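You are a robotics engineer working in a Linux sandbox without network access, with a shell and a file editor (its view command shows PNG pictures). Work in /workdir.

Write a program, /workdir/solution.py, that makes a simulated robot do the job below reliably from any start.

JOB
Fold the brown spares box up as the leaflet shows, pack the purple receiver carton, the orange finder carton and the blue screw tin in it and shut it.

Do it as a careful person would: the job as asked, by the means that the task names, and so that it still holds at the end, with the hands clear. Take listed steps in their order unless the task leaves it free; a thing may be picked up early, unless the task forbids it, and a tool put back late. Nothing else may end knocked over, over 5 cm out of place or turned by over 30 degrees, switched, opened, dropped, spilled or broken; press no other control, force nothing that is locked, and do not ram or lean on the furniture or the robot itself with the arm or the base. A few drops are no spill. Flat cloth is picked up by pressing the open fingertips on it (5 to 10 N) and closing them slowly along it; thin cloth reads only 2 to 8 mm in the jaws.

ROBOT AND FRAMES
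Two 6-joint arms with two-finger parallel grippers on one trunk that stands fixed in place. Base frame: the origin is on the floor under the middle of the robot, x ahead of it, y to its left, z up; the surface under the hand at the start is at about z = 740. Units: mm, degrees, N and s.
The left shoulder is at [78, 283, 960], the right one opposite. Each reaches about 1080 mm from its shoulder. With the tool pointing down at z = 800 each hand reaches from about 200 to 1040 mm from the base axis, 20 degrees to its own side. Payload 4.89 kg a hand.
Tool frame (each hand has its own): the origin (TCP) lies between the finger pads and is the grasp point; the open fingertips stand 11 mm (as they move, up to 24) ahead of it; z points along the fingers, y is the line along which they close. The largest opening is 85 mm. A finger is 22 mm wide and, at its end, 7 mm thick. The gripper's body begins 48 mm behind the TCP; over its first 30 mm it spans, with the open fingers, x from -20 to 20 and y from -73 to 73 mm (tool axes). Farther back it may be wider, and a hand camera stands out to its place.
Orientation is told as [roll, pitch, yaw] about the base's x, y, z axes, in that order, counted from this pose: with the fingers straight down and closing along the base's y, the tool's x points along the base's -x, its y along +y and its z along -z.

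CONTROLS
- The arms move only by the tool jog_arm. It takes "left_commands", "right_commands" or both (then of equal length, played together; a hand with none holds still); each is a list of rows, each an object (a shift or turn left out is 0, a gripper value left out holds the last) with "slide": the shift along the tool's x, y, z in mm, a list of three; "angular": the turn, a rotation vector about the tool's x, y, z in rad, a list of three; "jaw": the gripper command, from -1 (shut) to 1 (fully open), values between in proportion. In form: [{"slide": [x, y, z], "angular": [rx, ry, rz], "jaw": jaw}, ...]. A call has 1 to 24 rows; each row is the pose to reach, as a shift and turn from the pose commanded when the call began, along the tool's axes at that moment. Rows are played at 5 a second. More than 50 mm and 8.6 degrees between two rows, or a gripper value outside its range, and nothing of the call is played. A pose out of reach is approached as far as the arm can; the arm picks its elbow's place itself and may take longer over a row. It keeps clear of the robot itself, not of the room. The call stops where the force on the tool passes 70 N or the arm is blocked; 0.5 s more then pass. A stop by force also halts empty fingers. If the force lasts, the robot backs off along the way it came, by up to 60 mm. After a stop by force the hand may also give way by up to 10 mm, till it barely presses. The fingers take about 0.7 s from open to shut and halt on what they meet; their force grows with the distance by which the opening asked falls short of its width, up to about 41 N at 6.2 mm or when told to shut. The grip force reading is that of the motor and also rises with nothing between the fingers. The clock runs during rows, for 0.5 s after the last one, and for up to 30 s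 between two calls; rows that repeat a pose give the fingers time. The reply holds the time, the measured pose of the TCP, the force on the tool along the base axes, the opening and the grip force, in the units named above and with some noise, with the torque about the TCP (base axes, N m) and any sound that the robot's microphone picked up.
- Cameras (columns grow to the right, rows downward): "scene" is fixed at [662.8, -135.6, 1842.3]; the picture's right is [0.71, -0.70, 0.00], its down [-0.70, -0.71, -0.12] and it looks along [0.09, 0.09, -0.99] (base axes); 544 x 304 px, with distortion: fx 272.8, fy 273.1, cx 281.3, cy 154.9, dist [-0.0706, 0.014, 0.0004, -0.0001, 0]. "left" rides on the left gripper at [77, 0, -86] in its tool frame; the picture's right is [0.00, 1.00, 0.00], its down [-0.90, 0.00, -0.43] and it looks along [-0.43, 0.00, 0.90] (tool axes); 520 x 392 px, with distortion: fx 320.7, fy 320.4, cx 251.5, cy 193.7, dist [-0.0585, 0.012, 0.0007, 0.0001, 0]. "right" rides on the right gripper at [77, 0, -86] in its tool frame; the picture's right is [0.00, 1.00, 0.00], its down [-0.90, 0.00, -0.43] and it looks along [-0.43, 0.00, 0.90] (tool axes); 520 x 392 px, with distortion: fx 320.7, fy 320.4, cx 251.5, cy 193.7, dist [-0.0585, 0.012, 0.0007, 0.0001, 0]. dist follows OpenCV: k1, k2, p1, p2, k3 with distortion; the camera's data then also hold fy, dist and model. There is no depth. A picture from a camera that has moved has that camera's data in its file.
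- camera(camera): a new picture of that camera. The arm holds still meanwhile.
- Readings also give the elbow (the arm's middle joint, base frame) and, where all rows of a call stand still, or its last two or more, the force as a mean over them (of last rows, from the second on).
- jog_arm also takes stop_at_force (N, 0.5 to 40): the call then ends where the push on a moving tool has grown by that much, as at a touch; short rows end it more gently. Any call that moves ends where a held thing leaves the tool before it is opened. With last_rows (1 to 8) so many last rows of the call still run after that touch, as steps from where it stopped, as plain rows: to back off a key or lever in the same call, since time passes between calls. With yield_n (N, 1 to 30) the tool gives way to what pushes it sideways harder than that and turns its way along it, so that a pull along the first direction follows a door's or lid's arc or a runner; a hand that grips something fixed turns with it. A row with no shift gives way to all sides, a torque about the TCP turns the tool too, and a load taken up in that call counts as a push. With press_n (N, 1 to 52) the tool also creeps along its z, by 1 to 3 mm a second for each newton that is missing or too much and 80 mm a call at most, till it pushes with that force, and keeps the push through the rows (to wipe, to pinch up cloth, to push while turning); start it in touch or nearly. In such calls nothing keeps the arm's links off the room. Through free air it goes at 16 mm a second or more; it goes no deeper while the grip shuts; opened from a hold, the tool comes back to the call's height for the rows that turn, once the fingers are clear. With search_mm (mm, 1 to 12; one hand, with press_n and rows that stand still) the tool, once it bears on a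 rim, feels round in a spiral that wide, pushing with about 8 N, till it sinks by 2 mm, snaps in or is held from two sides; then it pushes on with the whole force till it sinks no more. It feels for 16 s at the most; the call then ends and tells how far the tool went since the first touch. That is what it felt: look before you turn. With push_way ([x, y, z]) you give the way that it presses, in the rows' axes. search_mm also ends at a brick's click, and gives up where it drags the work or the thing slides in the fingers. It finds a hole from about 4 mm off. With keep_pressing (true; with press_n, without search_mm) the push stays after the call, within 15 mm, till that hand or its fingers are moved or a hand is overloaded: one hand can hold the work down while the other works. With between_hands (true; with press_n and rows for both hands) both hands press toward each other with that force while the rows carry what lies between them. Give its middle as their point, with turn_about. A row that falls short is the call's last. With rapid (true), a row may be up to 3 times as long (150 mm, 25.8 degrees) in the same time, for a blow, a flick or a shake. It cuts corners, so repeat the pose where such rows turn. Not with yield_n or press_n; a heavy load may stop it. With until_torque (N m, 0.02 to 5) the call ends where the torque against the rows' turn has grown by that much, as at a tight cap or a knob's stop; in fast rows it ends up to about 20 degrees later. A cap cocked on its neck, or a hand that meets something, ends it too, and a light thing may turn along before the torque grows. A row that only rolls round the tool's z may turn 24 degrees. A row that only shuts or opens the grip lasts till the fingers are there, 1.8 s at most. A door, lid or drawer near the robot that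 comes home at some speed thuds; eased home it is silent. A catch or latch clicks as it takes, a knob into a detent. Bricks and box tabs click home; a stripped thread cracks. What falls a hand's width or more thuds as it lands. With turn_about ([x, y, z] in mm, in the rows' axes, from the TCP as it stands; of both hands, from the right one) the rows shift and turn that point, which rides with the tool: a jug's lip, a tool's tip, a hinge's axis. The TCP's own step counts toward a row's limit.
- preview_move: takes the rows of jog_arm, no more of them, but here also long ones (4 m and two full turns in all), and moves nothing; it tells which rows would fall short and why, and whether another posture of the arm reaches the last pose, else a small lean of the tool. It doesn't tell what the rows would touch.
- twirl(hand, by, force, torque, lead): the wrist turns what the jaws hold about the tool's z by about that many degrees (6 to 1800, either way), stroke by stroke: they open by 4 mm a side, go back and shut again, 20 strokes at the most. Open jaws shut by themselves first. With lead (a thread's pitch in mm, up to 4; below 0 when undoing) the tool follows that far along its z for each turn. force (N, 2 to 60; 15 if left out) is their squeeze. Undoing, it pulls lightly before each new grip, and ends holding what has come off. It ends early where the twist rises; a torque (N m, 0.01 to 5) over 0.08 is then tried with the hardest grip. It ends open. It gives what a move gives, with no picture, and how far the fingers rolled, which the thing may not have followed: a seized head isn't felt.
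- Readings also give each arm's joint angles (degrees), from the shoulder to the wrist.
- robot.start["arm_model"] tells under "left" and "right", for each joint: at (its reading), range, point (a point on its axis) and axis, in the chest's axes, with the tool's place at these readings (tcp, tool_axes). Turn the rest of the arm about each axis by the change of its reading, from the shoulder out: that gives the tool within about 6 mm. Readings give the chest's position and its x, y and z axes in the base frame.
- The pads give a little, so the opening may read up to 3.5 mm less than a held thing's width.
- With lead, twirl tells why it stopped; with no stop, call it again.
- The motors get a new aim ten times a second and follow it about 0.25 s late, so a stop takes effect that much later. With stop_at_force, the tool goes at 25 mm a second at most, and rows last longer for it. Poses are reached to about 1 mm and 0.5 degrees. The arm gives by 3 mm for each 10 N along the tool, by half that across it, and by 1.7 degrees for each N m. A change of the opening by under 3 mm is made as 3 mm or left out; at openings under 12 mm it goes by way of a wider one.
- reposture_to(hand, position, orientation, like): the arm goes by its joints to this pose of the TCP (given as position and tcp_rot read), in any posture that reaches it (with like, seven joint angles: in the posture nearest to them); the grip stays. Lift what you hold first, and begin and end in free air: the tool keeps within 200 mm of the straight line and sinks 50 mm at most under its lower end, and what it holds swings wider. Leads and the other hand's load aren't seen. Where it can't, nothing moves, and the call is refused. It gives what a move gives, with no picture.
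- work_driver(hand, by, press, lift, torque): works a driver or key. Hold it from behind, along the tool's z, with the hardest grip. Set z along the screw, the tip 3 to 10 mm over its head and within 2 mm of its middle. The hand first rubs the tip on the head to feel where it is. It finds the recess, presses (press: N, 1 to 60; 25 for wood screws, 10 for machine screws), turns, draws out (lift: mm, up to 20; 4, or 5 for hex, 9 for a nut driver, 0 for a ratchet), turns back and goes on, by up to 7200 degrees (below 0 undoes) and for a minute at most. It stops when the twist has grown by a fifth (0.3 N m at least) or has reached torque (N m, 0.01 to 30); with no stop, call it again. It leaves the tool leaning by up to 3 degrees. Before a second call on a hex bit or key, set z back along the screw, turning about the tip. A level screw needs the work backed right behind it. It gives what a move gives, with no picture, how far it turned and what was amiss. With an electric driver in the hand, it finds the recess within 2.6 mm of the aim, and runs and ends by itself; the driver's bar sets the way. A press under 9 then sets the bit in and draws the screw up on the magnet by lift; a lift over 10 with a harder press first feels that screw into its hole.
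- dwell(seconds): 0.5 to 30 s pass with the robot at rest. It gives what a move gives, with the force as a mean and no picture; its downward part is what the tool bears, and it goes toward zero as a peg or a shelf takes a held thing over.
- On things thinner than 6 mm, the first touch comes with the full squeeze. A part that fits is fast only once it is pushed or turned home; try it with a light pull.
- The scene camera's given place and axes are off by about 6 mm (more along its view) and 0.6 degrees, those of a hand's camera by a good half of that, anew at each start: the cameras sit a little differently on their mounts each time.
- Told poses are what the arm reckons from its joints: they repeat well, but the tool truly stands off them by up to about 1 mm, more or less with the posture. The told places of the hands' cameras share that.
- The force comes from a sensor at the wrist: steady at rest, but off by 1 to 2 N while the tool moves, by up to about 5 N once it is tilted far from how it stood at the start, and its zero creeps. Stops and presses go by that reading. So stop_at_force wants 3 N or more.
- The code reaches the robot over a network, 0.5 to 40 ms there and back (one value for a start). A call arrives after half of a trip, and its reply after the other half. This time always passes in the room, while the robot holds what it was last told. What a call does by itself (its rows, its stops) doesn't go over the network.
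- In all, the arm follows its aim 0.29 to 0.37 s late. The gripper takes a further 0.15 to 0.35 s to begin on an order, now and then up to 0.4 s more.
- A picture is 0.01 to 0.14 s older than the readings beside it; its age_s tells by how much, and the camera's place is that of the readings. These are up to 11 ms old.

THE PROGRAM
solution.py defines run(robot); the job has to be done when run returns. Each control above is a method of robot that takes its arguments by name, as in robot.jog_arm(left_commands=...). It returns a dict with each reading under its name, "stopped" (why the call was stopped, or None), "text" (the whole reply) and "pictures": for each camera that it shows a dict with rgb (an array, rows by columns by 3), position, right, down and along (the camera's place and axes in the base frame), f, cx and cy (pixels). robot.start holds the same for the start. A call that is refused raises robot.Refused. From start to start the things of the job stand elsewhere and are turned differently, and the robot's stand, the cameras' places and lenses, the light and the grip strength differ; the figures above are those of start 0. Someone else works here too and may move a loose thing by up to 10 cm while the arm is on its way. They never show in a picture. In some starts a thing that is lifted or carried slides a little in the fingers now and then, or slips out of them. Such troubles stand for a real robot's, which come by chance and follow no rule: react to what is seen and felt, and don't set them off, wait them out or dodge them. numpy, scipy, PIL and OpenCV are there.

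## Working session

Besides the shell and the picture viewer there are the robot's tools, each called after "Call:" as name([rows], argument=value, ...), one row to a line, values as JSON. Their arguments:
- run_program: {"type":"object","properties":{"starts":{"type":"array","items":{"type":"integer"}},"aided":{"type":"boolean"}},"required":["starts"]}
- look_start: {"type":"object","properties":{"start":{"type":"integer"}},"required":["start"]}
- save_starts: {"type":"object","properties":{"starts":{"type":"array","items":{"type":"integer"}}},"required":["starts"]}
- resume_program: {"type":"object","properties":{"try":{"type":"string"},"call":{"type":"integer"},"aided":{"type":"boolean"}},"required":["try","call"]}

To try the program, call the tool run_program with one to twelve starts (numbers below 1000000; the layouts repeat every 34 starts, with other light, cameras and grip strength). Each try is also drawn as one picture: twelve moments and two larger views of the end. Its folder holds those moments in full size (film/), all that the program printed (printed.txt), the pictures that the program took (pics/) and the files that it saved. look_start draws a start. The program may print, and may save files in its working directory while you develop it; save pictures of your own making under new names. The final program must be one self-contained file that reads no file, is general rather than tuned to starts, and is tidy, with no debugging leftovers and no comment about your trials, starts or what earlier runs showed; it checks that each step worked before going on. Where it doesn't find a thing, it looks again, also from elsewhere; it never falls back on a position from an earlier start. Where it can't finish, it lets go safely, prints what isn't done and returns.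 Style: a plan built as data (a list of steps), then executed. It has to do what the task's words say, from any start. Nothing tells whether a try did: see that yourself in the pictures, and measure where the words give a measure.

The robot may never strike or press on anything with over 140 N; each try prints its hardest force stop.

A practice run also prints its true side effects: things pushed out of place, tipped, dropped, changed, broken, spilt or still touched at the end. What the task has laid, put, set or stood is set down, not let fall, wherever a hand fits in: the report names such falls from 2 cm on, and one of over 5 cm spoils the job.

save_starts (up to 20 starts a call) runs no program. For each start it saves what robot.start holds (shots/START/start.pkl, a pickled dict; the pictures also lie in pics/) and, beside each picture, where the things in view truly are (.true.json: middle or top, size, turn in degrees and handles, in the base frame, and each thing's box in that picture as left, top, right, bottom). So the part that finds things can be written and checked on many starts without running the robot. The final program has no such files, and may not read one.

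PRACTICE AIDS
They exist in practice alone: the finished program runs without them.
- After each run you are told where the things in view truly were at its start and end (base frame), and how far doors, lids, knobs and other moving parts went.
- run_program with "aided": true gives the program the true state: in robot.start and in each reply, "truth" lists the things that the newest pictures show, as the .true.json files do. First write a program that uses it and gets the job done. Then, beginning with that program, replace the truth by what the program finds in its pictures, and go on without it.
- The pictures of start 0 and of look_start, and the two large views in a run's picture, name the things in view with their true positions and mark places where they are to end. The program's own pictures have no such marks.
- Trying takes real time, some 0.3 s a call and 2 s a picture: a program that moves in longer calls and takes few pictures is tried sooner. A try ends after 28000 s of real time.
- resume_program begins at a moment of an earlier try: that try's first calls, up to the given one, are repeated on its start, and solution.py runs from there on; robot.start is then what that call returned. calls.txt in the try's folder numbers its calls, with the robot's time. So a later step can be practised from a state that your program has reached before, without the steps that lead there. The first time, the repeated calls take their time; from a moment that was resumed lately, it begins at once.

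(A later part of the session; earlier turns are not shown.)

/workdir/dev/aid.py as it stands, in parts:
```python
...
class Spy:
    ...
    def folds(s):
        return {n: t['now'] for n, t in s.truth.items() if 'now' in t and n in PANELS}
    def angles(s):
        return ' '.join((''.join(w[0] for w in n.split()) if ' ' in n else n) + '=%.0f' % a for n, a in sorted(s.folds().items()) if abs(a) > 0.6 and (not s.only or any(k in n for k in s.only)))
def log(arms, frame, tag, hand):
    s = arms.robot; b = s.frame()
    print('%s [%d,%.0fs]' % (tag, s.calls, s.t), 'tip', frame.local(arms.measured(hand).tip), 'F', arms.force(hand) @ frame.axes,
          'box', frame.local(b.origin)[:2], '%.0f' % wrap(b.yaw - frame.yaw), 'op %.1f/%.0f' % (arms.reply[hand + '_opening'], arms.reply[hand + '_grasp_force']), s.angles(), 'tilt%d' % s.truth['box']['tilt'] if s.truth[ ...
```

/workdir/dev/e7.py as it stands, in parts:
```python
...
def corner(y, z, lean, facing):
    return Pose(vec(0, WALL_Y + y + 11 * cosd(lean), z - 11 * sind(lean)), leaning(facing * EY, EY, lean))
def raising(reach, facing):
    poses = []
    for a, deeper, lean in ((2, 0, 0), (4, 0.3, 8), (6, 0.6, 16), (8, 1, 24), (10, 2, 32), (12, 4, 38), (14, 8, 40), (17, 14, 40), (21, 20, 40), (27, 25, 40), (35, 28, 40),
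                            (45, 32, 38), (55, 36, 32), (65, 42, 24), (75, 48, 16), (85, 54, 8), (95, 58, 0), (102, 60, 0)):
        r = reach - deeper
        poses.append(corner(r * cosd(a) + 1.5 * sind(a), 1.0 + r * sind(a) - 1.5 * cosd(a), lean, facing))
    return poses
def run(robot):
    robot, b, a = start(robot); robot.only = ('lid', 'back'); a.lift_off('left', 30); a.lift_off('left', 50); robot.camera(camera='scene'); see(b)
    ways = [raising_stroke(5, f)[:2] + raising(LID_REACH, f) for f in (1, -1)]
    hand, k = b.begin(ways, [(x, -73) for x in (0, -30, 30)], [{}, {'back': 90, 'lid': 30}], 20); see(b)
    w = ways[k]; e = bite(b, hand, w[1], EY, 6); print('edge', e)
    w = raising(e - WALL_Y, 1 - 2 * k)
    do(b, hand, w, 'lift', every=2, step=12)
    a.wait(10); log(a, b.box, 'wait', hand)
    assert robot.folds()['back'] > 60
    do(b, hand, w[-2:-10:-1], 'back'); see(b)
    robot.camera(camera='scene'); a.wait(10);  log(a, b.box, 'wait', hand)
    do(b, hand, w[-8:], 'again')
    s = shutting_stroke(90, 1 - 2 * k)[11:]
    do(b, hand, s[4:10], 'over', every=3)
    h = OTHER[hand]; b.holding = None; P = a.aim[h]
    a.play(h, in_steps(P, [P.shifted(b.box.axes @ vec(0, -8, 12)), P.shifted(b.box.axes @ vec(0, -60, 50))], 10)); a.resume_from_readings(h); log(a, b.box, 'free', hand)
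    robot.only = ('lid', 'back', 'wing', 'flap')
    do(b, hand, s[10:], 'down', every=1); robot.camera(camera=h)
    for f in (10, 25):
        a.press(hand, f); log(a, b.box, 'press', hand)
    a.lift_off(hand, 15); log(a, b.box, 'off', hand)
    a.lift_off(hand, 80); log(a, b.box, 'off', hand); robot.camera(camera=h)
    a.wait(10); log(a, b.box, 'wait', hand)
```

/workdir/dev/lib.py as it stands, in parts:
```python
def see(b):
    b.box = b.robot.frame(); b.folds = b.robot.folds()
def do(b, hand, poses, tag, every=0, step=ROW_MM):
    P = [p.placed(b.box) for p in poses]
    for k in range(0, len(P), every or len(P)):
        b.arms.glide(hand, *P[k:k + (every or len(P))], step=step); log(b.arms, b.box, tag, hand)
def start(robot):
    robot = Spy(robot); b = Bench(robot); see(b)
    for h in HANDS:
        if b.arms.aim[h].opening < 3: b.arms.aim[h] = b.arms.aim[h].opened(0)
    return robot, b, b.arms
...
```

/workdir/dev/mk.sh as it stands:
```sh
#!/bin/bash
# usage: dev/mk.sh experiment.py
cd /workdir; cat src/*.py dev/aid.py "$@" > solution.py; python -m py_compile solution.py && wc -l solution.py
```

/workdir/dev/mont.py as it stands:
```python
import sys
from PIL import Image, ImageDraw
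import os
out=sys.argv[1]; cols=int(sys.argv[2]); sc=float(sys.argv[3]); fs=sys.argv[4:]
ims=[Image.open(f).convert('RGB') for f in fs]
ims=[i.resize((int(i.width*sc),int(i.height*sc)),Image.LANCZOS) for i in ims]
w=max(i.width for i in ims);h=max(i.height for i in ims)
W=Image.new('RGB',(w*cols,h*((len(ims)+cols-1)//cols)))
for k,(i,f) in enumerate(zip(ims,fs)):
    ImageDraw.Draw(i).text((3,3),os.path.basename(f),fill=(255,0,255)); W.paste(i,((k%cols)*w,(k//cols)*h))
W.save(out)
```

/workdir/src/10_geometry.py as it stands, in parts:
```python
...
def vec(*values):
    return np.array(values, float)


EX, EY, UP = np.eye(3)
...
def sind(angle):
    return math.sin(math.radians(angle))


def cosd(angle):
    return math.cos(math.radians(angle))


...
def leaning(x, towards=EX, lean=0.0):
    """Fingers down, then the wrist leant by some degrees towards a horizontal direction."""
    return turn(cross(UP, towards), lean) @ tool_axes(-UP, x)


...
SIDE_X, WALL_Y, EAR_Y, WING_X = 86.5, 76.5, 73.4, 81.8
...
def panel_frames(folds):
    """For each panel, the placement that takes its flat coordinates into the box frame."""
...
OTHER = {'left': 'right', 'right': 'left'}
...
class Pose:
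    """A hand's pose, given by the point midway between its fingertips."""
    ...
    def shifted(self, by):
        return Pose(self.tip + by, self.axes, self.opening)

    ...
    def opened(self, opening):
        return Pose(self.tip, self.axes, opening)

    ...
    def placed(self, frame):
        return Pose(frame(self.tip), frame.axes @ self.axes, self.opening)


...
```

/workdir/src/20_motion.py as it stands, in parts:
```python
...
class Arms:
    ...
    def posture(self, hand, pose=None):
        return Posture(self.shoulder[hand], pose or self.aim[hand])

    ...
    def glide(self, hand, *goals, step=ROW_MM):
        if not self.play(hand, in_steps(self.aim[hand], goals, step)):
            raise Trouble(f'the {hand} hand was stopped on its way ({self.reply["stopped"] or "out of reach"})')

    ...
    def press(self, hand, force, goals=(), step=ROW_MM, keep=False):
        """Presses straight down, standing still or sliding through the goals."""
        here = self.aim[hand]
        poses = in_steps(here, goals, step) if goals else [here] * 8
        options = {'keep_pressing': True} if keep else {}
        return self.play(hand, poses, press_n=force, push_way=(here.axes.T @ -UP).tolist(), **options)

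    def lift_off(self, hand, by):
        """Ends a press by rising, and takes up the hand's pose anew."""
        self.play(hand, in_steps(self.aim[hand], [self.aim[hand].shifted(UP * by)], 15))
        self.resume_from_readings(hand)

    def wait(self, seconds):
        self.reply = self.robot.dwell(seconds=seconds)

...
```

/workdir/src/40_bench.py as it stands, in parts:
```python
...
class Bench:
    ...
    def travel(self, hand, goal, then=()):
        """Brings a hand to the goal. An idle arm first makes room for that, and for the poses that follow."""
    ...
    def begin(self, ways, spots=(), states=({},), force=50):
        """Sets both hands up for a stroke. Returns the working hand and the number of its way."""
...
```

Call:
resume_program(try="031_start19", call=184, aided=true)

```text
start 19: the program crashed; ended at 472 s after 25 calls; force stops 0; side effects: none; picture: runs/035_start19/film.png
truly, at the start (base frame, mm): brown spares box middle [778.0, 56.0, 741.0], turned 178.0 degrees; purple receiver carton middle [867.0, 408.0, 749.0], turned 27.0 degrees; brown spares box inside top [778.0, 54.0, 743.0], turned 178.0 degrees; orange finder carton middle [685.0, 304.0, 749.0], turned 140.0 degrees; blue screw tin middle [878.0, -311.0, 749.0], turned 46.0 degrees; brown spares box right lid wing middle [672.0, -140.0, 741.0], turned to 0.0 degrees (shut 90.0, open 0.0); brown spares box right back ear middle [665.0, -41.0, 741.0], turned to 0.0 degrees (shut 90.0, open 0.0); brown spares box lid middle [772.0, -140.0, 741.0], turned to 0.0 degrees (shut 90.0, open 0.0); brown spares box right side middle [668.0, 59.0, 741.0], turned to 0.0 degrees (shut 90.0, open 0.0); brown spares box back wall middle [775.0, -45.0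, 741.0], turned to -0.0 degrees (shut 90.0, open 0.0); brown spares box lid flap middle [769.0, -231.0, 741.0], turned to 0.0 degrees (shut 90.0, open 0.0); brown spares box right front ear middle [671.0, 162.0, 741.0], turned to -0.0 degrees (shut 90.0, open 0.0); brown spares box inner wall middle [783.0, 211.0, 741.0], turned to 0.0 degrees (shut 90.0, open 0.0); brown spares box left lid wing middle [872.0, -147.0, 741.0], turned to 0.0 degrees (shut 90.0, open 0.0)
truly, at the end (base frame, mm): brown spares box middle [768.0, 73.0, 742.0], turned 178.0 degrees; purple receiver carton middle [867.0, 408.0, 749.0], turned 27.0 degrees; brown spares box inside top [768.0, 71.0, 744.0], turned 178.0 degrees; blue screw tin middle [878.0, -311.0, 749.0], turned 46.0 degrees; brown spares box wall top middle [771.0, 147.0, 789.0], turned to 93.9 degrees (shut 90.0, open 0.0); brown spares box inner wall middle [771.0, 143.0, 765.0], turned to 85.2 degrees (shut 90.0, open 0.0); brown spares box right side middle [682.0, 76.0, 766.0], turned to 90.3 degrees (shut 90.0, open 0.0); brown spares box left side middle [854.0, 70.0, 766.0], turned to 90.2 degrees (shut 90.0, open 0.0); brown spares box right back ear middle [706.0, 0.0, 766.0], turned to 85.1 degrees (shut 90.0, open 0.0); brown spares box left back ear middle [825.0, -5.0, 767.0], turned to 84.3 degrees (shut 90.0, open 0.0); brown spares box back wall middle [764.0, -28.0, 742.0], turned to -1.9 degrees (shut 90.0, open 0.0); brown spares box lid middle [761.0, -123.0, 743.0], turned to 2.5 degrees (shut 90.0, open 0.0); brown spares box left lid wing middle [839.0, -128.0, 761.0], turned to 100.9 degrees (shut 90.0, open 0.0); brown spares box right lid wing middle [680.0, -123.0, 761.0], turned to 94.4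 degrees (shut 90.0, open 0.0); brown spares box lid flap middle [759.0, -189.0, 763.0], turned to 103.2 degrees (shut 90.0, open 0.0); leaflet middle [1124.0, -1.0, 873.0], turned -99.0 degrees
truly, parts that move: brown spares box right lid wing turns from 90 (shut) to 0 (open) degrees: 0 at the start, 0 to 94.4 on the way, 94.4 at the end; brown spares box right back ear turns from 90 (shut) to 0 (open) degrees: 0 at the start, 0 to 85.3 on the way, 85.1 at the end; brown spares box lid turns from 90 (shut) to 0 (open) degrees: 0 at the start, 0 to 21.8 on the way, 2.5 at the end; brown spares box right side turns from 90 (shut) to 0 (open) degrees: 0 at the start, 0 to 90.4 on the way, 90.3 at the end; brown spares box back wall turns from 90 (shut) to 0 (open) degrees: -0 at the start, -1.9 to 5.2 on the way, -1.9 at the end; brown spares box lid flap turns from 90 (shut) to 0 (open) degrees: 0 at the start, 0 to 103.3 on the way, 103.2 at the end; brown spares box right front ear turns from 90 (shut) to 0 (open) degrees: -0 at the start, -0 to -0 on the way, -0 at the end; brown spares box inner wall turns from 90 (shut) to 0 (open) degrees: 0 at the start, 0 to 85.2 on the way, 85.2 at the end
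bite [15,449s] tip [  0.2 278.8   0.7] F [ 0.9  5.9 -0.4] box [-1. -0.] 0 op 0.0/14 lbe=84 rbe=85 
edge 265.37217222944287
lift [16,450s] tip [ -0.9 276.6  11.6] F [0.7 2.8 0.2] box [-1. -1.] 0 op 0.0/14 back=2 lbe=84 lid=2 rbe=85 
lift [17,451s] tip [ -1.2 273.4  21.9] F [-0.6  3.4  0.9] box [-0.9 -2. ] 0 op 0.0/14 back=4 lbe=84 lid=5 rbe=85 
lift [18,452s] tip [ -1.1 268.5  33.2] F [0.5 8.2 1.9] box [-0.9 -3. ] 0 op 0.0/14 back=5 lbe=84 lid=9 rbe=85 
lift [19,453s] tip [ -1.8 258.8  46.4] F [ 1.4 18.   6.9] box [-1.8 -6.1] 0 op 0.0/14 lbe=84 lid=22 rbe=85 
lift [20,455s] tip [ -1.3 231.5  66.8] F [0.6 0.9 1.4] box [ -1.7 -36.1] 0 op 0.0/18 back=-2 lbe=84 lid=2 rbe=85 
lift [21,456s] tip [ -1.6 197.1 103.3] F [0.8 0.4 1.3] box [ -1.7 -36.1] 0 op 0.0/17 back=-2 lbe=84 lid=2 rbe=85 
lift [22,458s] tip [ -1.1 149.4 128.6] F [0.9 0.5 1. ] box [ -1.7 -36.1] 0 op 0.0/18 back=-2 lbe=84 lid=2 rbe=85 
lift [23,460s] tip [ -1.   99.8 132.9] F [0.2 0.6 0.2] box [ -1.7 -36.1] 0 op 0.0/17 back=-2 lbe=84 lid=2 rbe=85 
lift [24,462s] tip [ -0.9  61.7 126.4] F [ 0.4 -0.3 -0.2] box [ -1.7 -36.1] 0 op 0.0/18 back=-2 lbe=84 lid=2 rbe=85 
wait [25,472s] tip [ -0.9  62.  126.6] F [0.1 0.2 0.2] box [ -1.7 -36.1] 0 op 0.0/17 back=-2 lbe=84 lid=2 rbe=85 
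Traceback (most recent call last):
  File "solution.py", line 740, in run
    assert robot.folds()['back'] > 60
           ^^^^^^^^^^^^^^^^^^^^^^^^^^
AssertionError
```

```bash
cd /workdir; head -16 runs/035_start19/printed.txt
```

```text
bite [15,449s] tip [  0.2 278.8   0.7] F [ 0.9  5.9 -0.4] box [-1. -0.] 0 op 0.0/14 lbe=84 rbe=85 
edge 265.37217222944287
lift [16,450s] tip [ -0.9 276.6  11.6] F [0.7 2.8 0.2] box [-1. -1.] 0 op 0.0/14 back=2 lbe=84 lid=2 rbe=85 
lift [17,451s] tip [ -1.2 273.4  21.9] F [-0.6  3.4  0.9] box [-0.9 -2. ] 0 op 0.0/14 back=4 lbe=84 lid=5 rbe=85 
lift [18,452s] tip [ -1.1 268.5  33.2] F [0.5 8.2 1.9] box [-0.9 -3. ] 0 op 0.0/14 back=5 lbe=84 lid=9 rbe=85 
lift [19,453s] tip [ -1.8 258.8  46.4] F [ 1.4 18.   6.9] box [-1.8 -6.1] 0 op 0.0/14 lbe=84 lid=22 rbe=85 
lift [20,455s] tip [ -1.3 231.5  66.8] F [0.6 0.9 1.4] box [ -1.7 -36.1] 0 op 0.0/18 back=-2 lbe=84 lid=2 rbe=85 
lift [21,456s] tip [ -1.6 197.1 103.3] F [0.8 0.4 1.3] box [ -1.7 -36.1] 0 op 0.0/17 back=-2 lbe=84 lid=2 rbe=85 
lift [22,458s] tip [ -1.1 149.4 128.6] F [0.9 0.5 1. ] box [ -1.7 -36.1] 0 op 0.0/18 back=-2 lbe=84 lid=2 rbe=85 
lift [23,460s] tip [ -1.   99.8 132.9] F [0.2 0.6 0.2] box [ -1.7 -36.1] 0 op 0.0/17 back=-2 lbe=84 lid=2 rbe=85 
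lift [24,462s] tip [ -0.9  61.7 126.4] F [ 0.4 -0.3 -0.2] box [ -1.7 -36.1] 0 op 0.0/18 back=-2 lbe=84 lid=2 rbe=85 
wait [25,472s] tip [ -0.9  62.  126.6] F [0.1 0.2 0.2] box [ -1.7 -36.1] 0 op 0.0/17 back=-2 lbe=84 lid=2 rbe=85 
Traceback (most recent call last):
```

```bash
cd /workdir; python - <<'EOF'
p='dev/e7.py'; s=open(p).read()
i=s.index('def raising('); j=s.index('def run(')
s=s[:i]+'''def raising(reach, facing):
    poses = []
    for a in list(np.arange(2, 80, 4)) + [82, 86, 90, 95, 100, 105, 110]:
        r = reach - np.interp(a, (0, 35, 78, 95, 110), (0, 4.5, 6.5, 20, 30))
        poses.append(corner(r * cosd(a) + 1.5 * sind(a), 1.0 + r * sind(a) - 1.5 * cosd(a), 0, facing))
    return poses
def shutting(facing):
    poses = []
    for b, lean in ((35, 40), (45, 38), (55, 30), (65, 20), (75, 12), (85, 5)):
        poses.append(corner(48 * cosd(b) + 115 * cosd(b + 20) + 1.5, 1.5 + 48 * sind(b) + 115 * sind(b + 20), lean, facing))
    poses += [corner(-115 * sind(a) + 1.5 * cosd(a), 49.5 + 115 * cosd(a) + 1.5 * sind(a), 0, facing) for a in range(25, 91, 5)]
    return poses
'''+s[j:]
s=s.replace("do(b, hand, w, 'lift', every=2, step=12)","do(b, hand, w, 'lift', every=3)")
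i=s.index("    do(b, hand, w[-2:-10:-1]"); j=s.index("    h = OTHER[hand]")
s=s[:i]+'''    s = shutting(1 - 2 * k)
    do(b, hand, w[-2:-6:-1] + [corner(60, 168, 0, 1 - 2 * k), corner(140, 160, 0, 1 - 2 * k)], 'back'); see(b)
    robot.camera(camera='scene'); a.wait(10);  log(a, b.box, 'wait', hand)
    do(b, hand, s[:1], 'again')
    do(b, hand, s[1:12], 'over', every=2)
'''+s[j:]
s=s.replace("s[10:]","s[12:]")
open(p,'w').write(s)
EOF
dev/mk.sh dev/lib.py dev/e7.py
```

```text
759 solution.py
```

Call:
resume_program(try="031_start19", call=184, aided=true)

```text
start 19: the program crashed; ended at 471 s after 25 calls; force stops 0; side effects: pz box roll is still touched; picture: runs/036_start19/film.png
truly, at the start (base frame, mm): brown spares box middle [778.0, 56.0, 741.0], turned 178.0 degrees; purple receiver carton middle [867.0, 408.0, 749.0], turned 27.0 degrees; brown spares box inside top [778.0, 54.0, 743.0], turned 178.0 degrees; orange finder carton middle [685.0, 304.0, 749.0], turned 140.0 degrees; blue screw tin middle [878.0, -311.0, 749.0], turned 46.0 degrees; brown spares box right lid wing middle [672.0, -140.0, 741.0], turned to 0.0 degrees (shut 90.0, open 0.0); brown spares box right back ear middle [665.0, -41.0, 741.0], turned to 0.0 degrees (shut 90.0, open 0.0); brown spares box lid middle [772.0, -140.0, 741.0], turned to 0.0 degrees (shut 90.0, open 0.0); brown spares box right side middle [668.0, 59.0, 741.0], turned to 0.0 degrees (shut 90.0, open 0.0); brown spares box back wall middle [775.0, -45.0, 741.0], turned to -0.0 degrees (shut 90.0, open 0.0); brown spares box lid flap middle [769.0, -231.0, 741.0], turned to 0.0 degrees (shut 90.0, open 0.0); brown spares box right front ear middle [671.0, 162.0, 741.0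], turned to -0.0 degrees (shut 90.0, open 0.0); brown spares box inner wall middle [783.0, 211.0, 741.0], turned to 0.0 degrees (shut 90.0, open 0.0); brown spares box left lid wing middle [872.0, -147.0, 741.0], turned to 0.0 degrees (shut 90.0, open 0.0)
truly, at the end (base frame, mm): brown spares box middle [766.0, 38.0, 742.0], turned 178.0 degrees; purple receiver carton middle [867.0, 408.0, 749.0], turned 27.0 degrees; brown spares box inside top [766.0, 37.0, 743.0], turned 178.0 degrees; orange finder carton middle [685.0, 304.0, 749.0], turned 140.0 degrees; blue screw tin middle [878.0, -311.0, 749.0], turned 46.0 degrees; brown spares box wall top middle [769.0, 111.0, 789.0], turned to 94.1 degrees (shut 90.0, open 0.0); brown spares box front wall middle [769.0, 115.0, 766.0], turned to 90.3 degrees (shut 90.0, open 0.0); brown spares box inner wall middle [768.0, 108.0, 765.0], turned to 85.0 degrees (shut 90.0, open 0.0); brown spares box right front ear middle [711.0, 113.0, 765.0], turned to 89.8 degrees (shut 90.0, open 0.0); brown spares box left side middle [853.0, 35.0, 766.0], turned to 90.2 degrees (shut 90.0, open 0.0); brown spares box right side middle [680.0, 41.0, 766.0], turned to 90.3 degrees (shut 90.0, open 0.0); brown spares box left back ear middle [823.0, -39.0, 765.0], turned to 84.5 degrees (shut 90.0, open 0.0); brown spares box right back ear middle [704.0, -35.0, 765.0], turned to 85.3 degrees (shut 90.0, open 0.0); brown spares box back wall middle [763.0, -62.0, 742.0], turned to -0.0 degrees (shut 90.0, open 0.0); brown spares box lid middle [760.0, -157.0, 752.0], turned to 8.4 degrees (shut 90.0, open 0.0); brown spares box right lid wing middle [679.0, -155.0, 770.0], turned to 94.4 degrees (shut 90.0, open 0.0)
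truly, parts that move: brown spares box right lid wing turns from 90 (shut) to 0 (open) degrees: 0 at the start, 0 to 94.4 on the way, 94.4 at the end; brown spares box right back ear turns from 90 (shut) to 0 (open) degrees: 0 at the start, 0 to 85.3 on the way, 85.3 at the end; brown spares box lid turns from 90 (shut) to 0 (open) degrees: 0 at the start, 0 to 27.4 on the way, 8.4 at the end; brown spares box right side turns from 90 (shut) to 0 (open) degrees: 0 at the start, 0 to 90.4 on the way, 90.3 at the end; brown spares box back wall turns from 90 (shut) to 0 (open) degrees: -0 at the start, -0.1 to 12.7 on the way, -0 at the end; brown spares box lid flap turns from 90 (shut) to 0 (open) degrees: 0 at the start, 0 to 103.2 on the way, 102.8 at the end; brown spares box right front ear turns from 90 (shut) to 0 (open) degrees: -0 at the start, -0 to 89.8 on the way, 89.8 at the end; brown spares box inner wall turns from 90 (shut) to 0 (open) degrees: 0 at the start, 0 to 85 on the way, 85 at the end
bite [15,448s] tip [ -0.4 278.6   0.3] F [1.  6.1 1.5] box [-1. -0.] 0 op 0.0/14 lbe=84 rbe=85 
edge 265.34731949166786
lift [16,450s] tip [  0.  275.3  31.9] F [0.7 6.4 0.2] box [-1. -1.] 0 op 0.0/14 back=5 lbe=84 lid=6 rbe=85 
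lift [17,451s] tip [ -0.  263.1  69.7] F [1.3 6.3 1.4] box [-1. -1.] 0 op 0.0/14 back=11 lbe=84 lid=14 rbe=85 
lift [18,452s] tip [ -0.  242.4 103.2] F [1.7 3.9 1.4] box [-1. -1.] 0 op 0.0/14 back=13 lbe=84 lid=27 rbe=85 
lift [19,453s] tip [  0.4 215.6 132.1] F [ 0.3  0.2 -0.1] box [-1. -1.] 0 op 0.0/18 lbe=84 lid=8 rbe=85 
lift [20,455s] tip [  0.5 185.2 155.8] F [-0.   0.4  0.1] box [-1. -1.] 0 op 0.0/17 lbe=84 lid=8 rbe=85 
lift [21,457s] tip [  0.5 151.3 172.7] F [ 0.3  0.2 -0.2] box [-1. -1.] 0 op 0.0/18 lbe=84 lid=8 rbe=85 
lift [22,458s] tip [  1.6 113.3 178.3] F [0.1 0.1 0. ] box [-1. -1.] 0 op 0.0/18 lbe=84 lid=8 rbe=85 
lift [23,459s] tip [  1.   73.3 169.7] F [-0.3  0.5  0. ] box [-1. -1.] 0 op 0.0/17 lbe=84 lid=8 rbe=85 
lift [24,460s] tip [  1.5  33.9 150.4] F [0.4 0.9 0.1] box [-1. -1.] 0 op 0.0/17 lbe=84 lid=8 rbe=85 
wait [25,471s] tip [  1.2  34.1 150.7] F [-0.1  0.4  0.3] box [-1. -1.] 0 op 0.0/18 lbe=84 lid=8 rbe=85 
Traceback (most recent call last):
  File "solution.py", line 745, in run
    assert robot.folds()['back'] > 60
           ^^^^^^^^^^^^^^^^^^^^^^^^^^
AssertionError
```

```bash
cd /workdir; head -17 runs/036_start19/printed.txt | cut -c1-150
```

```text
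bite [15,448s] tip [ -0.4 278.6   0.3] F [1.  6.1 1.5] box [-1. -0.] 0 op 0.0/14 lbe=84 rbe=85 
edge 265.34731949166786
lift [16,450s] tip [  0.  275.3  31.9] F [0.7 6.4 0.2] box [-1. -1.] 0 op 0.0/14 back=5 lbe=84 lid=6 rbe=85 
lift [17,451s] tip [ -0.  263.1  69.7] F [1.3 6.3 1.4] box [-1. -1.] 0 op 0.0/14 back=11 lbe=84 lid=14 rbe=85 
lift [18,452s] tip [ -0.  242.4 103.2] F [1.7 3.9 1.4] box [-1. -1.] 0 op 0.0/14 back=13 lbe=84 lid=27 rbe=85 
lift [19,453s] tip [  0.4 215.6 132.1] F [ 0.3  0.2 -0.1] box [-1. -1.] 0 op 0.0/18 lbe=84 lid=8 rbe=85 
lift [20,455s] tip [  0.5 185.2 155.8] F [-0.   0.4  0.1] box [-1. -1.] 0 op 0.0/17 lbe=84 lid=8 rbe=85 
lift [21,457s] tip [  0.5 151.3 172.7] F [ 0.3  0.2 -0.2] box [-1. -1.] 0 op 0.0/18 lbe=84 lid=8 rbe=85 
lift [22,458s] tip [  1.6 113.3 178.3] F [0.1 0.1 0. ] box [-1. -1.] 0 op 0.0/18 lbe=84 lid=8 rbe=85 
lift [23,459s] tip [  1.   73.3 169.7] F [-0.3  0.5  0. ] box [-1. -1.] 0 op 0.0/17 lbe=84 lid=8 rbe=85 
lift [24,460s] tip [  1.5  33.9 150.4] F [0.4 0.9 0.1] box [-1. -1.] 0 op 0.0/17 lbe=84 lid=8 rbe=85 
wait [25,471s] tip [  1.2  34.1 150.7] F [-0.1  0.4  0.3] box [-1. -1.] 0 op 0.0/18 lbe=84 lid=8 rbe=85 
Traceback (most recent call last):
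```

```bash
cd /workdir; cat > dev/e8.py <<'EOF'
def corner(y, z, lean, facing):
    return Pose(vec(0, WALL_Y + y + 11 * cosd(lean), z - 11 * sind(lean)), leaning(facing * EY, EY, lean))
def raising(s, lean, by, facing):
    grip = Pose(vec(s * WING_X, 205, 14), leaning(facing * EY, EY, lean), 30)
    return [grip.shifted(-grip.axes[:, 2] * 70), grip] + [grip.opened(0).placed(panel_frames({'back': a})['back']) for a in np.linspace(0, by, 14)]
def shutting(start, facing):
    poses = [corner(193 * cosd(a) + 1.5, 193 * sind(a) - 30, 0, facing) for a in np.linspace(start - 8, 90, 9)]
    poses += [corner(-113 * sind(a) + 1.5 * cosd(a), 49.5 + 113 * cosd(a) + 1.5 * sind(a), 0, facing) for a in range(5, 91, 5)]
    return [poses[0].shifted(UP * 60)] + poses
def run(robot):
    robot, b, a = start(robot); robot.only = ('lid', 'back', 'wing'); a.lift_off('left', 30); a.lift_off('left', 50); robot.camera(camera='scene'); see(b)
    opts = [(s, lean, by, f) for by, lean in ((88, 40), (88, 30), (75, 25), (60, 10)) for s in (1, -1) for f in (1, -1)]
    ways = [raising(*o) for o in opts]
    hand, k = b.begin(ways, [(x, -73) for x in (0, -30, 30)], [{}, {'back': 90, 'lid': 10}], 20); see(b); print(opts[k], hand)
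    w = ways[k]
    do(b, hand, w[1:2], 'down'); do(b, hand, w[2:3] * 4, 'pinch')
    do(b, hand, w[3:], 'lift', every=4)
    a.wait(10); log(a, b.box, 'wait', hand)
    do(b, hand, w[-2:-7:-1], 'back'); p = w[-6].opened(30); do(b, hand, [p] * 4, 'open'); do(b, hand, [p.shifted(-p.axes[:, 2] * 70)], 'off')
    robot.camera(camera='scene'); see(b)
    ways = [shutting(b.folds['back'], f) for f in (1, -1)]
    hand, k = b.begin(ways, [(x, -73) for x in (0, -30, 30)] if 0 else (), [{}], 20) if 0 else (hand, 0 if a.posture(hand, ways[0][0].placed(b.box)).possible else 1)
    s = ways[k]; b.travel(hand, s[0].placed(b.box))
    do(b, hand, s[1:20], 'over', every=4)
    h = OTHER[hand]; b.holding = None; P = a.aim[h]
    a.lift_off(h, 12); P = a.aim[h]; a.glide(h, P.shifted(b.box.axes @ vec(0, -10, 5)), P.shifted(b.box.axes @ vec(0, -60, 50)), step=10); log(a, b.box, 'free', hand)
    robot.only = ('lid', 'back', 'wing', 'flap')
    do(b, hand, s[20:], 'down', every=1); robot.camera(camera=h)
    for f in (10, 25):
        a.press(hand, f); log(a, b.box, 'press', hand)
    a.lift_off(hand, 15); log(a, b.box, 'off', hand)
    a.lift_off(hand, 80); log(a, b.box, 'off', hand); robot.camera(camera=h)
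    a.wait(10); log(a, b.box, 'wait', hand)
EOF
sed -i "s/if abs(a) > 0.6 and (not s.only/if abs(a) > 0.6 and 'ear' not in n * bool(s.only and 'ear' not in s.only) and (not s.only/" dev/aid.py
dev/mk.sh dev/lib.py dev/e8.py
```

```text
744 solution.py
```

Call:
resume_program(try="031_start19", call=184, aided=true)

```text
start 19: the program ran to its end; ended at 499 s after 42 calls; force stops 0; side effects: pz box lid is still touched; picture: runs/037_start19/film.png
truly, at the start (base frame, mm): brown spares box middle [778.0, 56.0, 741.0], turned 178.0 degrees; purple receiver carton middle [867.0, 408.0, 749.0], turned 27.0 degrees; brown spares box inside top [778.0, 54.0, 743.0], turned 178.0 degrees; orange finder carton middle [685.0, 304.0, 749.0], turned 140.0 degrees; blue screw tin middle [878.0, -311.0, 749.0], turned 46.0 degrees; brown spares box right lid wing middle [672.0, -140.0, 741.0], turned to 0.0 degrees (shut 90.0, open 0.0); brown spares box right back ear middle [665.0, -41.0, 741.0], turned to 0.0 degrees (shut 90.0, open 0.0); brown spares box lid middle [772.0, -140.0, 741.0], turned to 0.0 degrees (shut 90.0, open 0.0); brown spares box right side middle [668.0, 59.0, 741.0], turned to 0.0 degrees (shut 90.0, open 0.0); brown spares box back wall middle [775.0, -45.0, 741.0], turned to -0.0 degrees (shut 90.0, open 0.0); brown spares box lid flap middle [769.0, -231.0, 741.0], turned to 0.0 degrees (shut 90.0, open 0.0); brown spares box right front ear middle [671.0, 162.0, 741.0], turned to -0.0 degrees (shut 90.0, open 0.0); brown spares box inner wall middle [783.0, 211.0, 741.0], turned to 0.0 degrees (shut 90.0, open 0.0); brown spares box left lid wing middle [872.0, -147.0, 741.0], turned to 0.0 degrees (shut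 90.0, open 0.0)
truly, at the end (base frame, mm): brown spares box middle [767.0, 45.0, 742.0], turned 178.0 degrees; orange finder carton middle [685.0, 304.0, 749.0], turned 140.0 degrees; blue screw tin middle [878.0, -311.0, 749.0], turned 46.0 degrees; brown spares box lid flap middle [769.0, 88.0, 851.0], turned to 102.9 degrees (shut 90.0, open 0.0); brown spares box lid middle [766.0, 22.0, 829.0], turned to 63.3 degrees (shut 90.0, open 0.0); brown spares box wall top middle [770.0, 119.0, 789.0], turned to 94.4 degrees (shut 90.0, open 0.0); brown spares box left lid wing middle [845.0, 31.0, 816.0], turned to 100.8 degrees (shut 90.0, open 0.0); brown spares box right lid wing middle [685.0, 38.0, 816.0], turned to 89.5 degrees (shut 90.0, open 0.0); brown spares box front wall middle [770.0, 122.0, 766.0], turned to 89.4 degrees (shut 90.0, open 0.0); brown spares box inner wall middle [770.0, 115.0, 765.0], turned to 84.8 degrees (shut 90.0, open 0.0); brown spares box left side middle [854.0, 42.0, 766.0], turned to 89.9 degrees (shut 90.0, open 0.0); brown spares box right side middle [681.0, 49.0, 766.0], turned to 90.3 degrees (shut 90.0, open 0.0); brown spares box back wall middle [764.0, -34.0, 765.0], turned to 82.5 degrees (shut 90.0, open 0.0); leaflet middle [1124.0, -1.0, 873.0], turned -99.0 degrees
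truly, parts that move: brown spares box right lid wing turns from 90 (shut) to 0 (open) degrees: 0 at the start, 0 to 94.4 on the way, 89.5 at the end; brown spares box right back ear turns from 90 (shut) to 0 (open) degrees: 0 at the start, 0 to 90.1 on the way, 89.1 at the end; brown spares box lid turns from 90 (shut) to 0 (open) degrees: 0 at the start, -0.6 to 92.6 on the way, 63.3 at the end; brown spares box right side turns from 90 (shut) to 0 (open) degrees: 0 at the start, 0 to 90.4 on the way, 90.3 at the end; brown spares box back wall turns from 90 (shut) to 0 (open) degrees: -0 at the start, -0.1 to 90.6 on the way, 82.5 at the end; brown spares box lid flap turns from 90 (shut) to 0 (open) degrees: 0 at the start, 0 to 103.7 on the way, 102.9 at the end; brown spares box right front ear turns from 90 (shut) to 0 (open) degrees: -0 at the start, -0 to -0 on the way, -0 at the end; brown spares box inner wall turns from 90 (shut) to 0 (open) degrees: 0 at the start, 0 to 84.8 on the way, 84.8 at the end
p 3.2/19 back=34 lw=101 lid=3 rw=90 tilt1
open [17,460s] tip [ 81.8 172.   89.1] F [-0.8 -0.7 -1.1] box [-2.  -1.1] 0 op 30.0/0 back=22 lw=101 rw=90 
off [18,462s] tip [ 82.1 140.3 151.3] F [-0.4 -0.6 -0.9] box [-2.  -1.1] 0 op 30.0/0 back=22 lw=101 rw=90 
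over [21,465s] tip [ -0.2 231.8  99.4] F [-0.1  1.4  0.3] box [0. 0.] 0 op 0.0/14 back=38 lw=101 lid=4 rw=90 
over [22,467s] tip [  0.4 121.2 160.1] F [-0.3  1.1  0. ] box [0. 0.] 0 op 0.0/14 back=73 lw=101 lid=10 rw=90 
over [23,468s] tip [ -0.2  60.  159.2] F [-0.   1.3  0.1] box [0. 0.] 0 op 0.0/15 back=90 lw=101 lid=14 rw=90 
over [24,470s] tip [  0.2  24.5 143.1] F [0.8 1.2 0.9] box [0. 0.] 0 op 0.0/14 back=90 lw=101 lid=34 rw=90 
over [25,471s] tip [ -0.3   1.9 123.4] F [0.1 1.4 0.7] box [0. 0.] 0 op 0.0/13 back=90 lw=101 lid=49 rw=90 
free [27,474s] tip [ -0.7   1.9 123. ] F [0.4 1.2 1.1] box [ 1. -1.] 0 op 0.0/14 back=90 lw=101 lid=49 rw=90 
down [28,475s] tip [ -0.4  -4.2 114.9] F [0.1 1.  1. ] box [ 1.1 -3. ] 0 op 0.0/14 back=90 flap=103 lw=101 lid=54 rw=90 
down [29,476s] tip [ -0.4  -9.5 107.2] F [-0.   0.7  1.4] box [ 0.1 -4. ] 0 op 0.0/13 back=90 flap=103 lw=101 lid=58 rw=90 
down [30,477s] tip [ -0.4 -14.8  98.8] F [0.1 0.4 0.8] box [ 0.2 -5. ] 0 op 0.0/14 back=90 flap=103 lw=101 lid=63 rw=90 
down [31,478s] tip [ -0.6 -17.9  89.3] F [0.1 0.4 1.1] box [ 0.2 -5. ] 0 op 0.0/14 back=90 flap=103 lw=101 lid=68 rw=90 
down [32,478s] tip [ -0.1 -21.2  80.3] F [0.3 0.1 1.5] box [ 0.2 -6. ] 0 op 0.0/14 back=90 flap=103 lw=101 lid=73 rw=90 
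down [33,479s] tip [ -0.7 -23.5  70. ] F [0.6 0.4 1.3] box [ 0.2 -7. ] 0 op 0.0/14 back=90 flap=103 lw=101 lid=79 rw=90 
down [34,480s] tip [ -0.3 -25.   60.5] F [-0.2  0.2  0.8] box [ 0.2 -7. ] 0 op 0.0/14 back=90 flap=103 lw=101 lid=84 rw=90 
down [35,481s] tip [ -0.  -25.9  51.1] F [0.4 0.8 1.7] box [ 0.2 -7. ] 0 op 0.0/14 back=90 flap=103 lw=101 lid=89 rw=90 
press [37,483s] tip [ -0.1 -25.7  46. ] F [1.4 0.7 7. ] box [ 0.2 -7. ] 0 op 0.0/14 back=90 flap=103 lw=101 lid=93 rw=90 
press [38,485s] tip [ -0.1 -25.8  45.6] F [ 5.4  2.7 22.8] box [ 0.2 -7. ] 0 op 0.0/15 back=91 flap=104 lw=101 lid=93 rw=90 
off [39,486s] tip [  0.2 -25.9  46.7] F [0.1 0.3 1.3] box [ 0.2 -7. ] 0 op 0.0/14 back=90 flap=103 lw=101 lid=92 rw=90 
off [40,488s] tip [ -0.3 -25.8 126.9] F [ 0.4  0.4 -0.1] box [ 0.2 -7. ] 0 op 0.0/18 back=82 flap=103 lw=101 lid=63 rw=90 
wait [42,499s] tip [ -0.3 -25.8 127. ] F [0.1 0.3 0.1] box [ 0.2 -7. ] 0 op 0.0/14 back=82 flap=103 lw=101 lid=63 rw=90
```

```bash
cd /workdir; head -12 runs/037_start19/printed.txt | cut -c1-150
```

```text
(1, 10, 60, 1) right
down [9,439s] tip [ 82.3 204.6  13.6] F [0.1 0.5 0.2] box [0. 0.] 0 op 28.3/0 lw=101 rw=94 
pinch [10,441s] tip [ 81.8 204.6  13.8] F [-0.9 -0.2  0.4] box [0. 0.] 0 op 2.9/19 lw=101 rw=90 
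lift [11,443s] tip [ 82.  195.2  54. ] F [ 1.   3.2 -0.7] box [0. 0.] 0 op 2.9/19 back=10 lw=101 lid=7 rw=90 tilt2
lift [12,444s] tip [ 82.1 173.6  88.2] F [ 0.9  4.3 -0.8] box [-1. -1.] 0 op 2.9/19 back=27 lw=101 lid=9 rw=90 tilt2
lift [13,446s] tip [ 82.1 140.6 114.2] F [ 0.7  1.9 -1.6] box [-1. -1.] 0 op 3.2/19 back=49 lw=101 lid=6 rw=90 tilt1
lift [14,446s] tip [ 82.2 131.3 119. ] F [-0.9  0.8 -2. ] box [-1. -1.] 0 op 2.9/19 back=54 lw=101 lid=6 rw=90 tilt1
wait [15,457s] tip [ 82.2 130.4 118.9] F [-0.5  0.8 -2.4] box [-1. -1.] 0 op 2.9/20 back=54 lw=101 lid=5 rw=90 tilt1
back [16,459s] tip [ 81.6 171.3  89. ] F [-1.5 -2.4 -2. ] box [-2.  -1.1] 0 op 3.2/19 back=34 lw=101 lid=3 rw=90 tilt1
open [17,460s] tip [ 81.8 172.   89.1] F [-0.8 -0.7 -1.1] box [-2.  -1.1] 0 op 30.0/0 back=22 lw=101 rw=90 
off [18,462s] tip [ 82.1 140.3 151.3] F [-0.4 -0.6 -0.9] box [-2.  -1.1] 0 op 30.0/0 back=22 lw=101 rw=90 
over [21,465s] tip [ -0.2 231.8  99.4] F [-0.1  1.4  0.3] box [0. 0.] 0 op 0.0/14 back=38 lw=101 lid=4 rw=90 
```

```bash
cd /workdir; ls -d runs/00[345]*/pics/* | head -40; ls /tmp/*.png | head -30
```

```text
runs/003_start3/pics/000_left.json
runs/003_start3/pics/000_left.png
runs/003_start3/pics/000_right.json
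runs/003_start3/pics/000_right.png
runs/003_start3/pics/000_scene.json
runs/003_start3/pics/000_scene.png
runs/004_start3/pics/000_left.json
runs/004_start3/pics/000_left.png
runs/004_start3/pics/000_right.json
runs/004_start3/pics/000_right.png
runs/004_start3/pics/000_scene.json
runs/004_start3/pics/000_scene.png
runs/004_start3/pics/003_left.json
runs/004_start3/pics/003_left.png
runs/004_start3/pics/006_left.json
runs/004_start3/pics/006_left.png
runs/004_start3/pics/008_left.json
runs/004_start3/pics/008_left.png
runs/004_start3/pics/010_left.json
runs/004_start3/pics/010_left.png
runs/004_start3/pics/012_left.json
runs/004_start3/pics/012_left.png
runs/004_start3/pics/014_left.json
runs/004_start3/pics/014_left.png
runs/004_start3/pics/017_left.json
runs/004_start3/pics/017_left.png
runs/004_start3/pics/019_left.json
runs/004_start3/pics/019_left.png
runs/004_start3/pics/021_left.json
runs/004_start3/pics/021_left.png
runs/004_start3/pics/025_left.json
runs/004_start3/pics/025_left.png
runs/004_start3/pics/027_left.json
runs/004_start3/pics/027_left.png
runs/004_start3/pics/029_left.json
runs/004_start3/pics/029_left.png
runs/004_start3/pics/031_left.json
runs/004_start3/pics/031_left.png
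runs/005_start29/pics/000_left.json
runs/005_start29/pics/000_left.png
/tmp/all0.png
/tmp/all1.png
/tmp/all2.png
/tmp/left.png
/tmp/m.png
/tmp/m1.png
/tmp/m2.png
/tmp/right.png
/tmp/scene.png
```

```bash
cd /workdir; python dev/mont.py /tmp/m1.png 2 1.5 runs/004_start3/pics/003_left.png runs/004_start3/pics/006_left.png runs/004_start3/pics/008_left.png runs/004_start3/pics/010_left.png
```

```text
(no output)
```

View /tmp/m1.png

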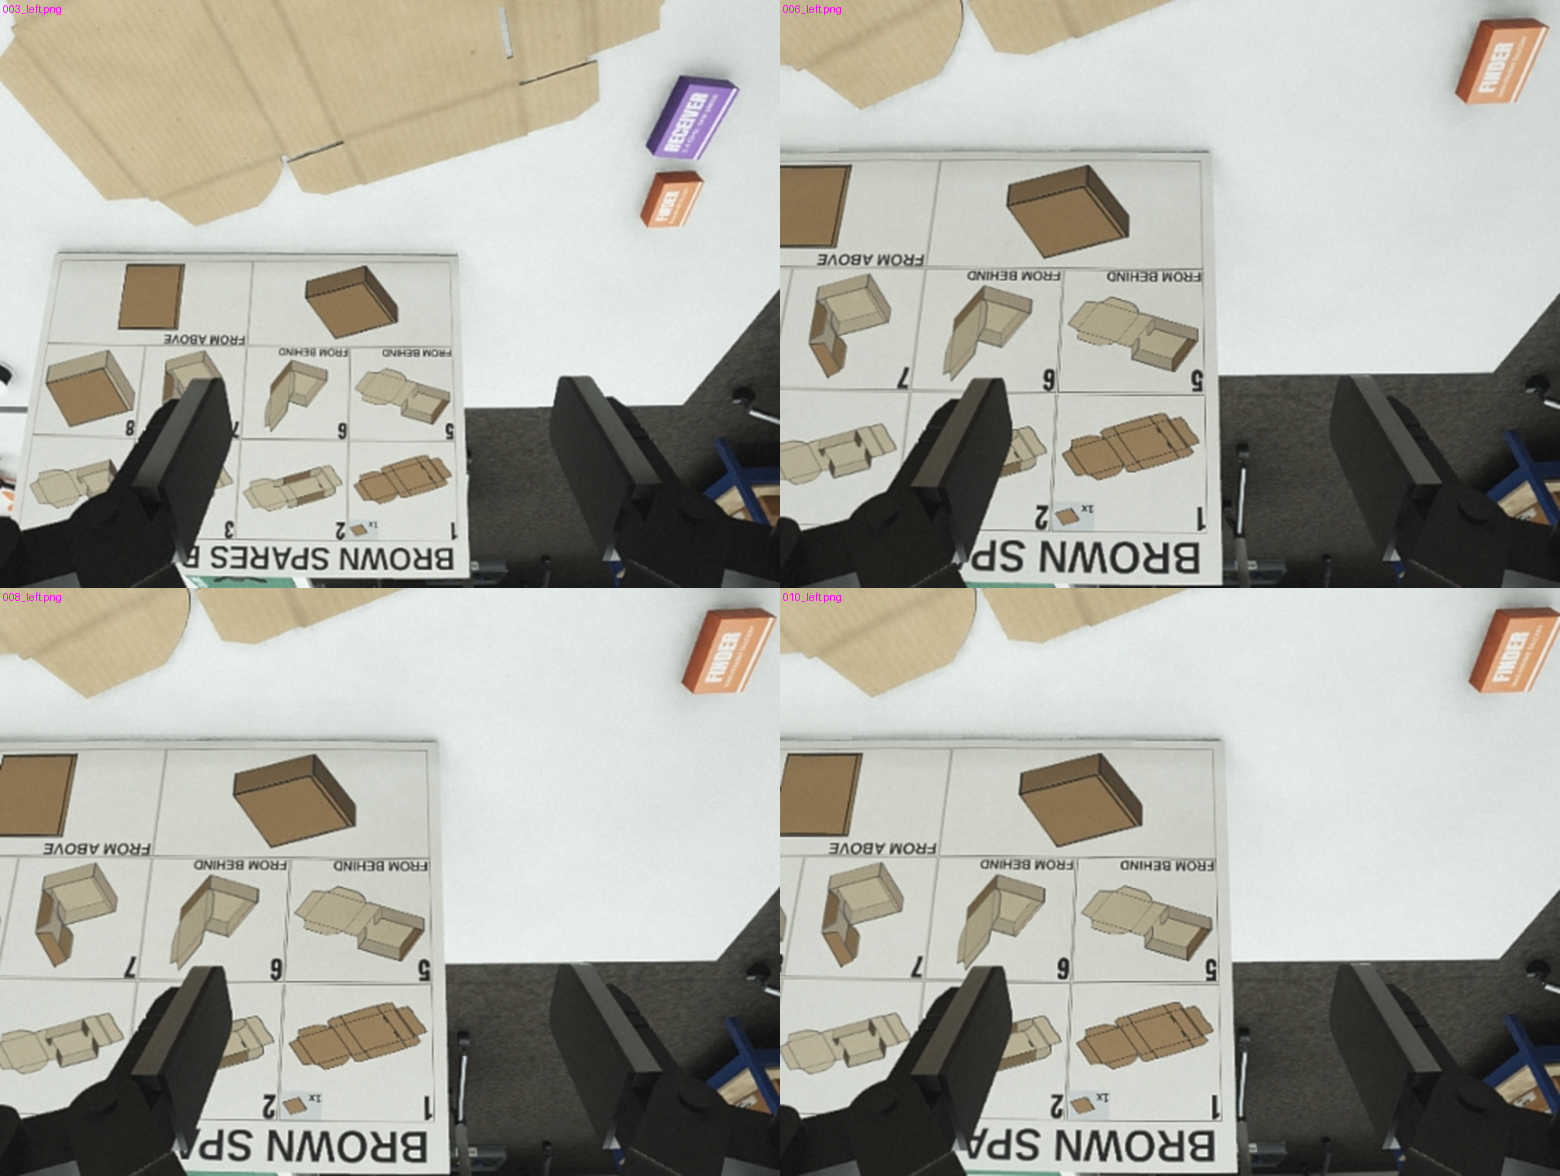

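```bash
cd /workdir; cut -c1-110 runs/029_start19/printed.txt | grep -v '!' | head -22; sed -n '110p;125,140p' runs/029_start19/calls.txt | tr '\n' ';'
```

```text
touch [6,262s] tip [  0.9 -69.5  52.5] F [0.1 0.4 0.2] box [0. 0.] 0 op 0.0/19 front=90 inner=98 rfe=90 top=81
press [7,265s] tip [  0.9 -69.3  52.1] F [ 2.1 -0.6  7.3] box [0. 0.] 0 op 0.0/19 front=90 inner=98 rfe=90 top
press [8,267s] tip [  0.9 -68.6  51.4] F [ 4.1 -0.2 15.1] box [0. 0.] 0 op 0.0/20 front=90 inner=92 rfe=90 top
press [9,269s] tip [  0.6 -68.3  50.4] F [ 5.6 -0.3 23.7] box [0. 0.] 0 op 0.0/19 front=90 inner=85 rfe=90 top
press [10,271s] tip [  0.6 -68.3  50.3] F [ 8.3 -1.7 33.9] box [0. 0.] 0 op 0.0/19 front=90 inner=85 rfe=90 to

right_grasp_force: 17.8
right_joint angles: [-1.7, 1.2, 0.0, 115.6, 116.5, 90.1, -31.7]
right_elbow: [69.0, -413.1, 1385.0]
left joints allow a turn about the tool's z of: [190.0, -150.0]
chest position: [-1.1, -0.0, 960.0]
chest axes: [[1.0, 0.0, 0.001], [0.0, 1.0, 0.0001], [-0.001, -0.0001, 1.0]]
off [11,273s] tip [  0.7 -69.9  73. ] F [ 0.2 -0.3 -0.8] box [0. 0.] 0 op 0.0/19 front=89 inner=85 rfe=90 top=
bite [19,288s] tip [136.8 204.7  -2.3] F [33.  -4.2  2.6] box [0. 0.] 0 op 0.0/20 top=94 
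lift [20,293s] tip [ 66.6 205.2  16.6] F [-0.7 -0.6  0.9] box [-3.  -0.8] -1 op 0.0/20 rw=1 top=94 
push [21,294s] tip [ 63.6 205.2  11.3] F [ 0.6 -0.6 -0.5] box [-3.  -0.8] -1 op 0.0/20 rw=1 top=94 
wait [22,303s] tip [ 63.5 205.   11. ] F [ 0.4 -0.8 -0.4] box [-3.  -0.8] -1 op 0.0/20 rw=1 top=94 
back [23,304s] tip [101.9 205.3  79.9] F [ 0.8 -0.6 -0.6] box [-3.  -0.8] -1 op 0.0/19 rw=1 top=94 
bite [33,324s] tip [-132.6  207.4    2.8] F [-25.5   3.1   0.2] box [-1.  0.] 0 op 0.0/14 lw=4 rw=1 top=94 
lift [34,328s] tip [-64.8 204.8  13.9] F [-1.8 -0.3  2.5] box [-1.  0.] 0 op 0.0/14 lw=156 rw=1 top=94 
push [35,329s] tip [-62.5 204.6   7.5] F [-2.1 -0.1  2.9] box [-1.  0.] 0 op 0.0/14 lw=168 rw=1 top=94 
wait [36,338s] tip [-62.2 204.8   6.4] F [-1.9 -0.1  2.7] box [-1.  0.] 0 op 0.0/14 lw=170 rw=1 top=94 
110 254.6 s jog_arm;125 284.5 s jog_arm;126 285.6 s jog_arm;127 286.7 s jog_arm;128 288.2 s jog_arm;129 293.2 s jog_arm;130 294.1 s jog_arm;131 302.6 s dwell;132 304.4 s jog_arm;133 305.6 s jog_arm;134 306.7 s jog_arm;135 309.8 s jog_arm;136 310.8 s jog_arm;137 312.1 s jog_arm;138 314.4 s jog_arm;139 320.3 s jog_arm;140 321.3 s jog_arm;
```

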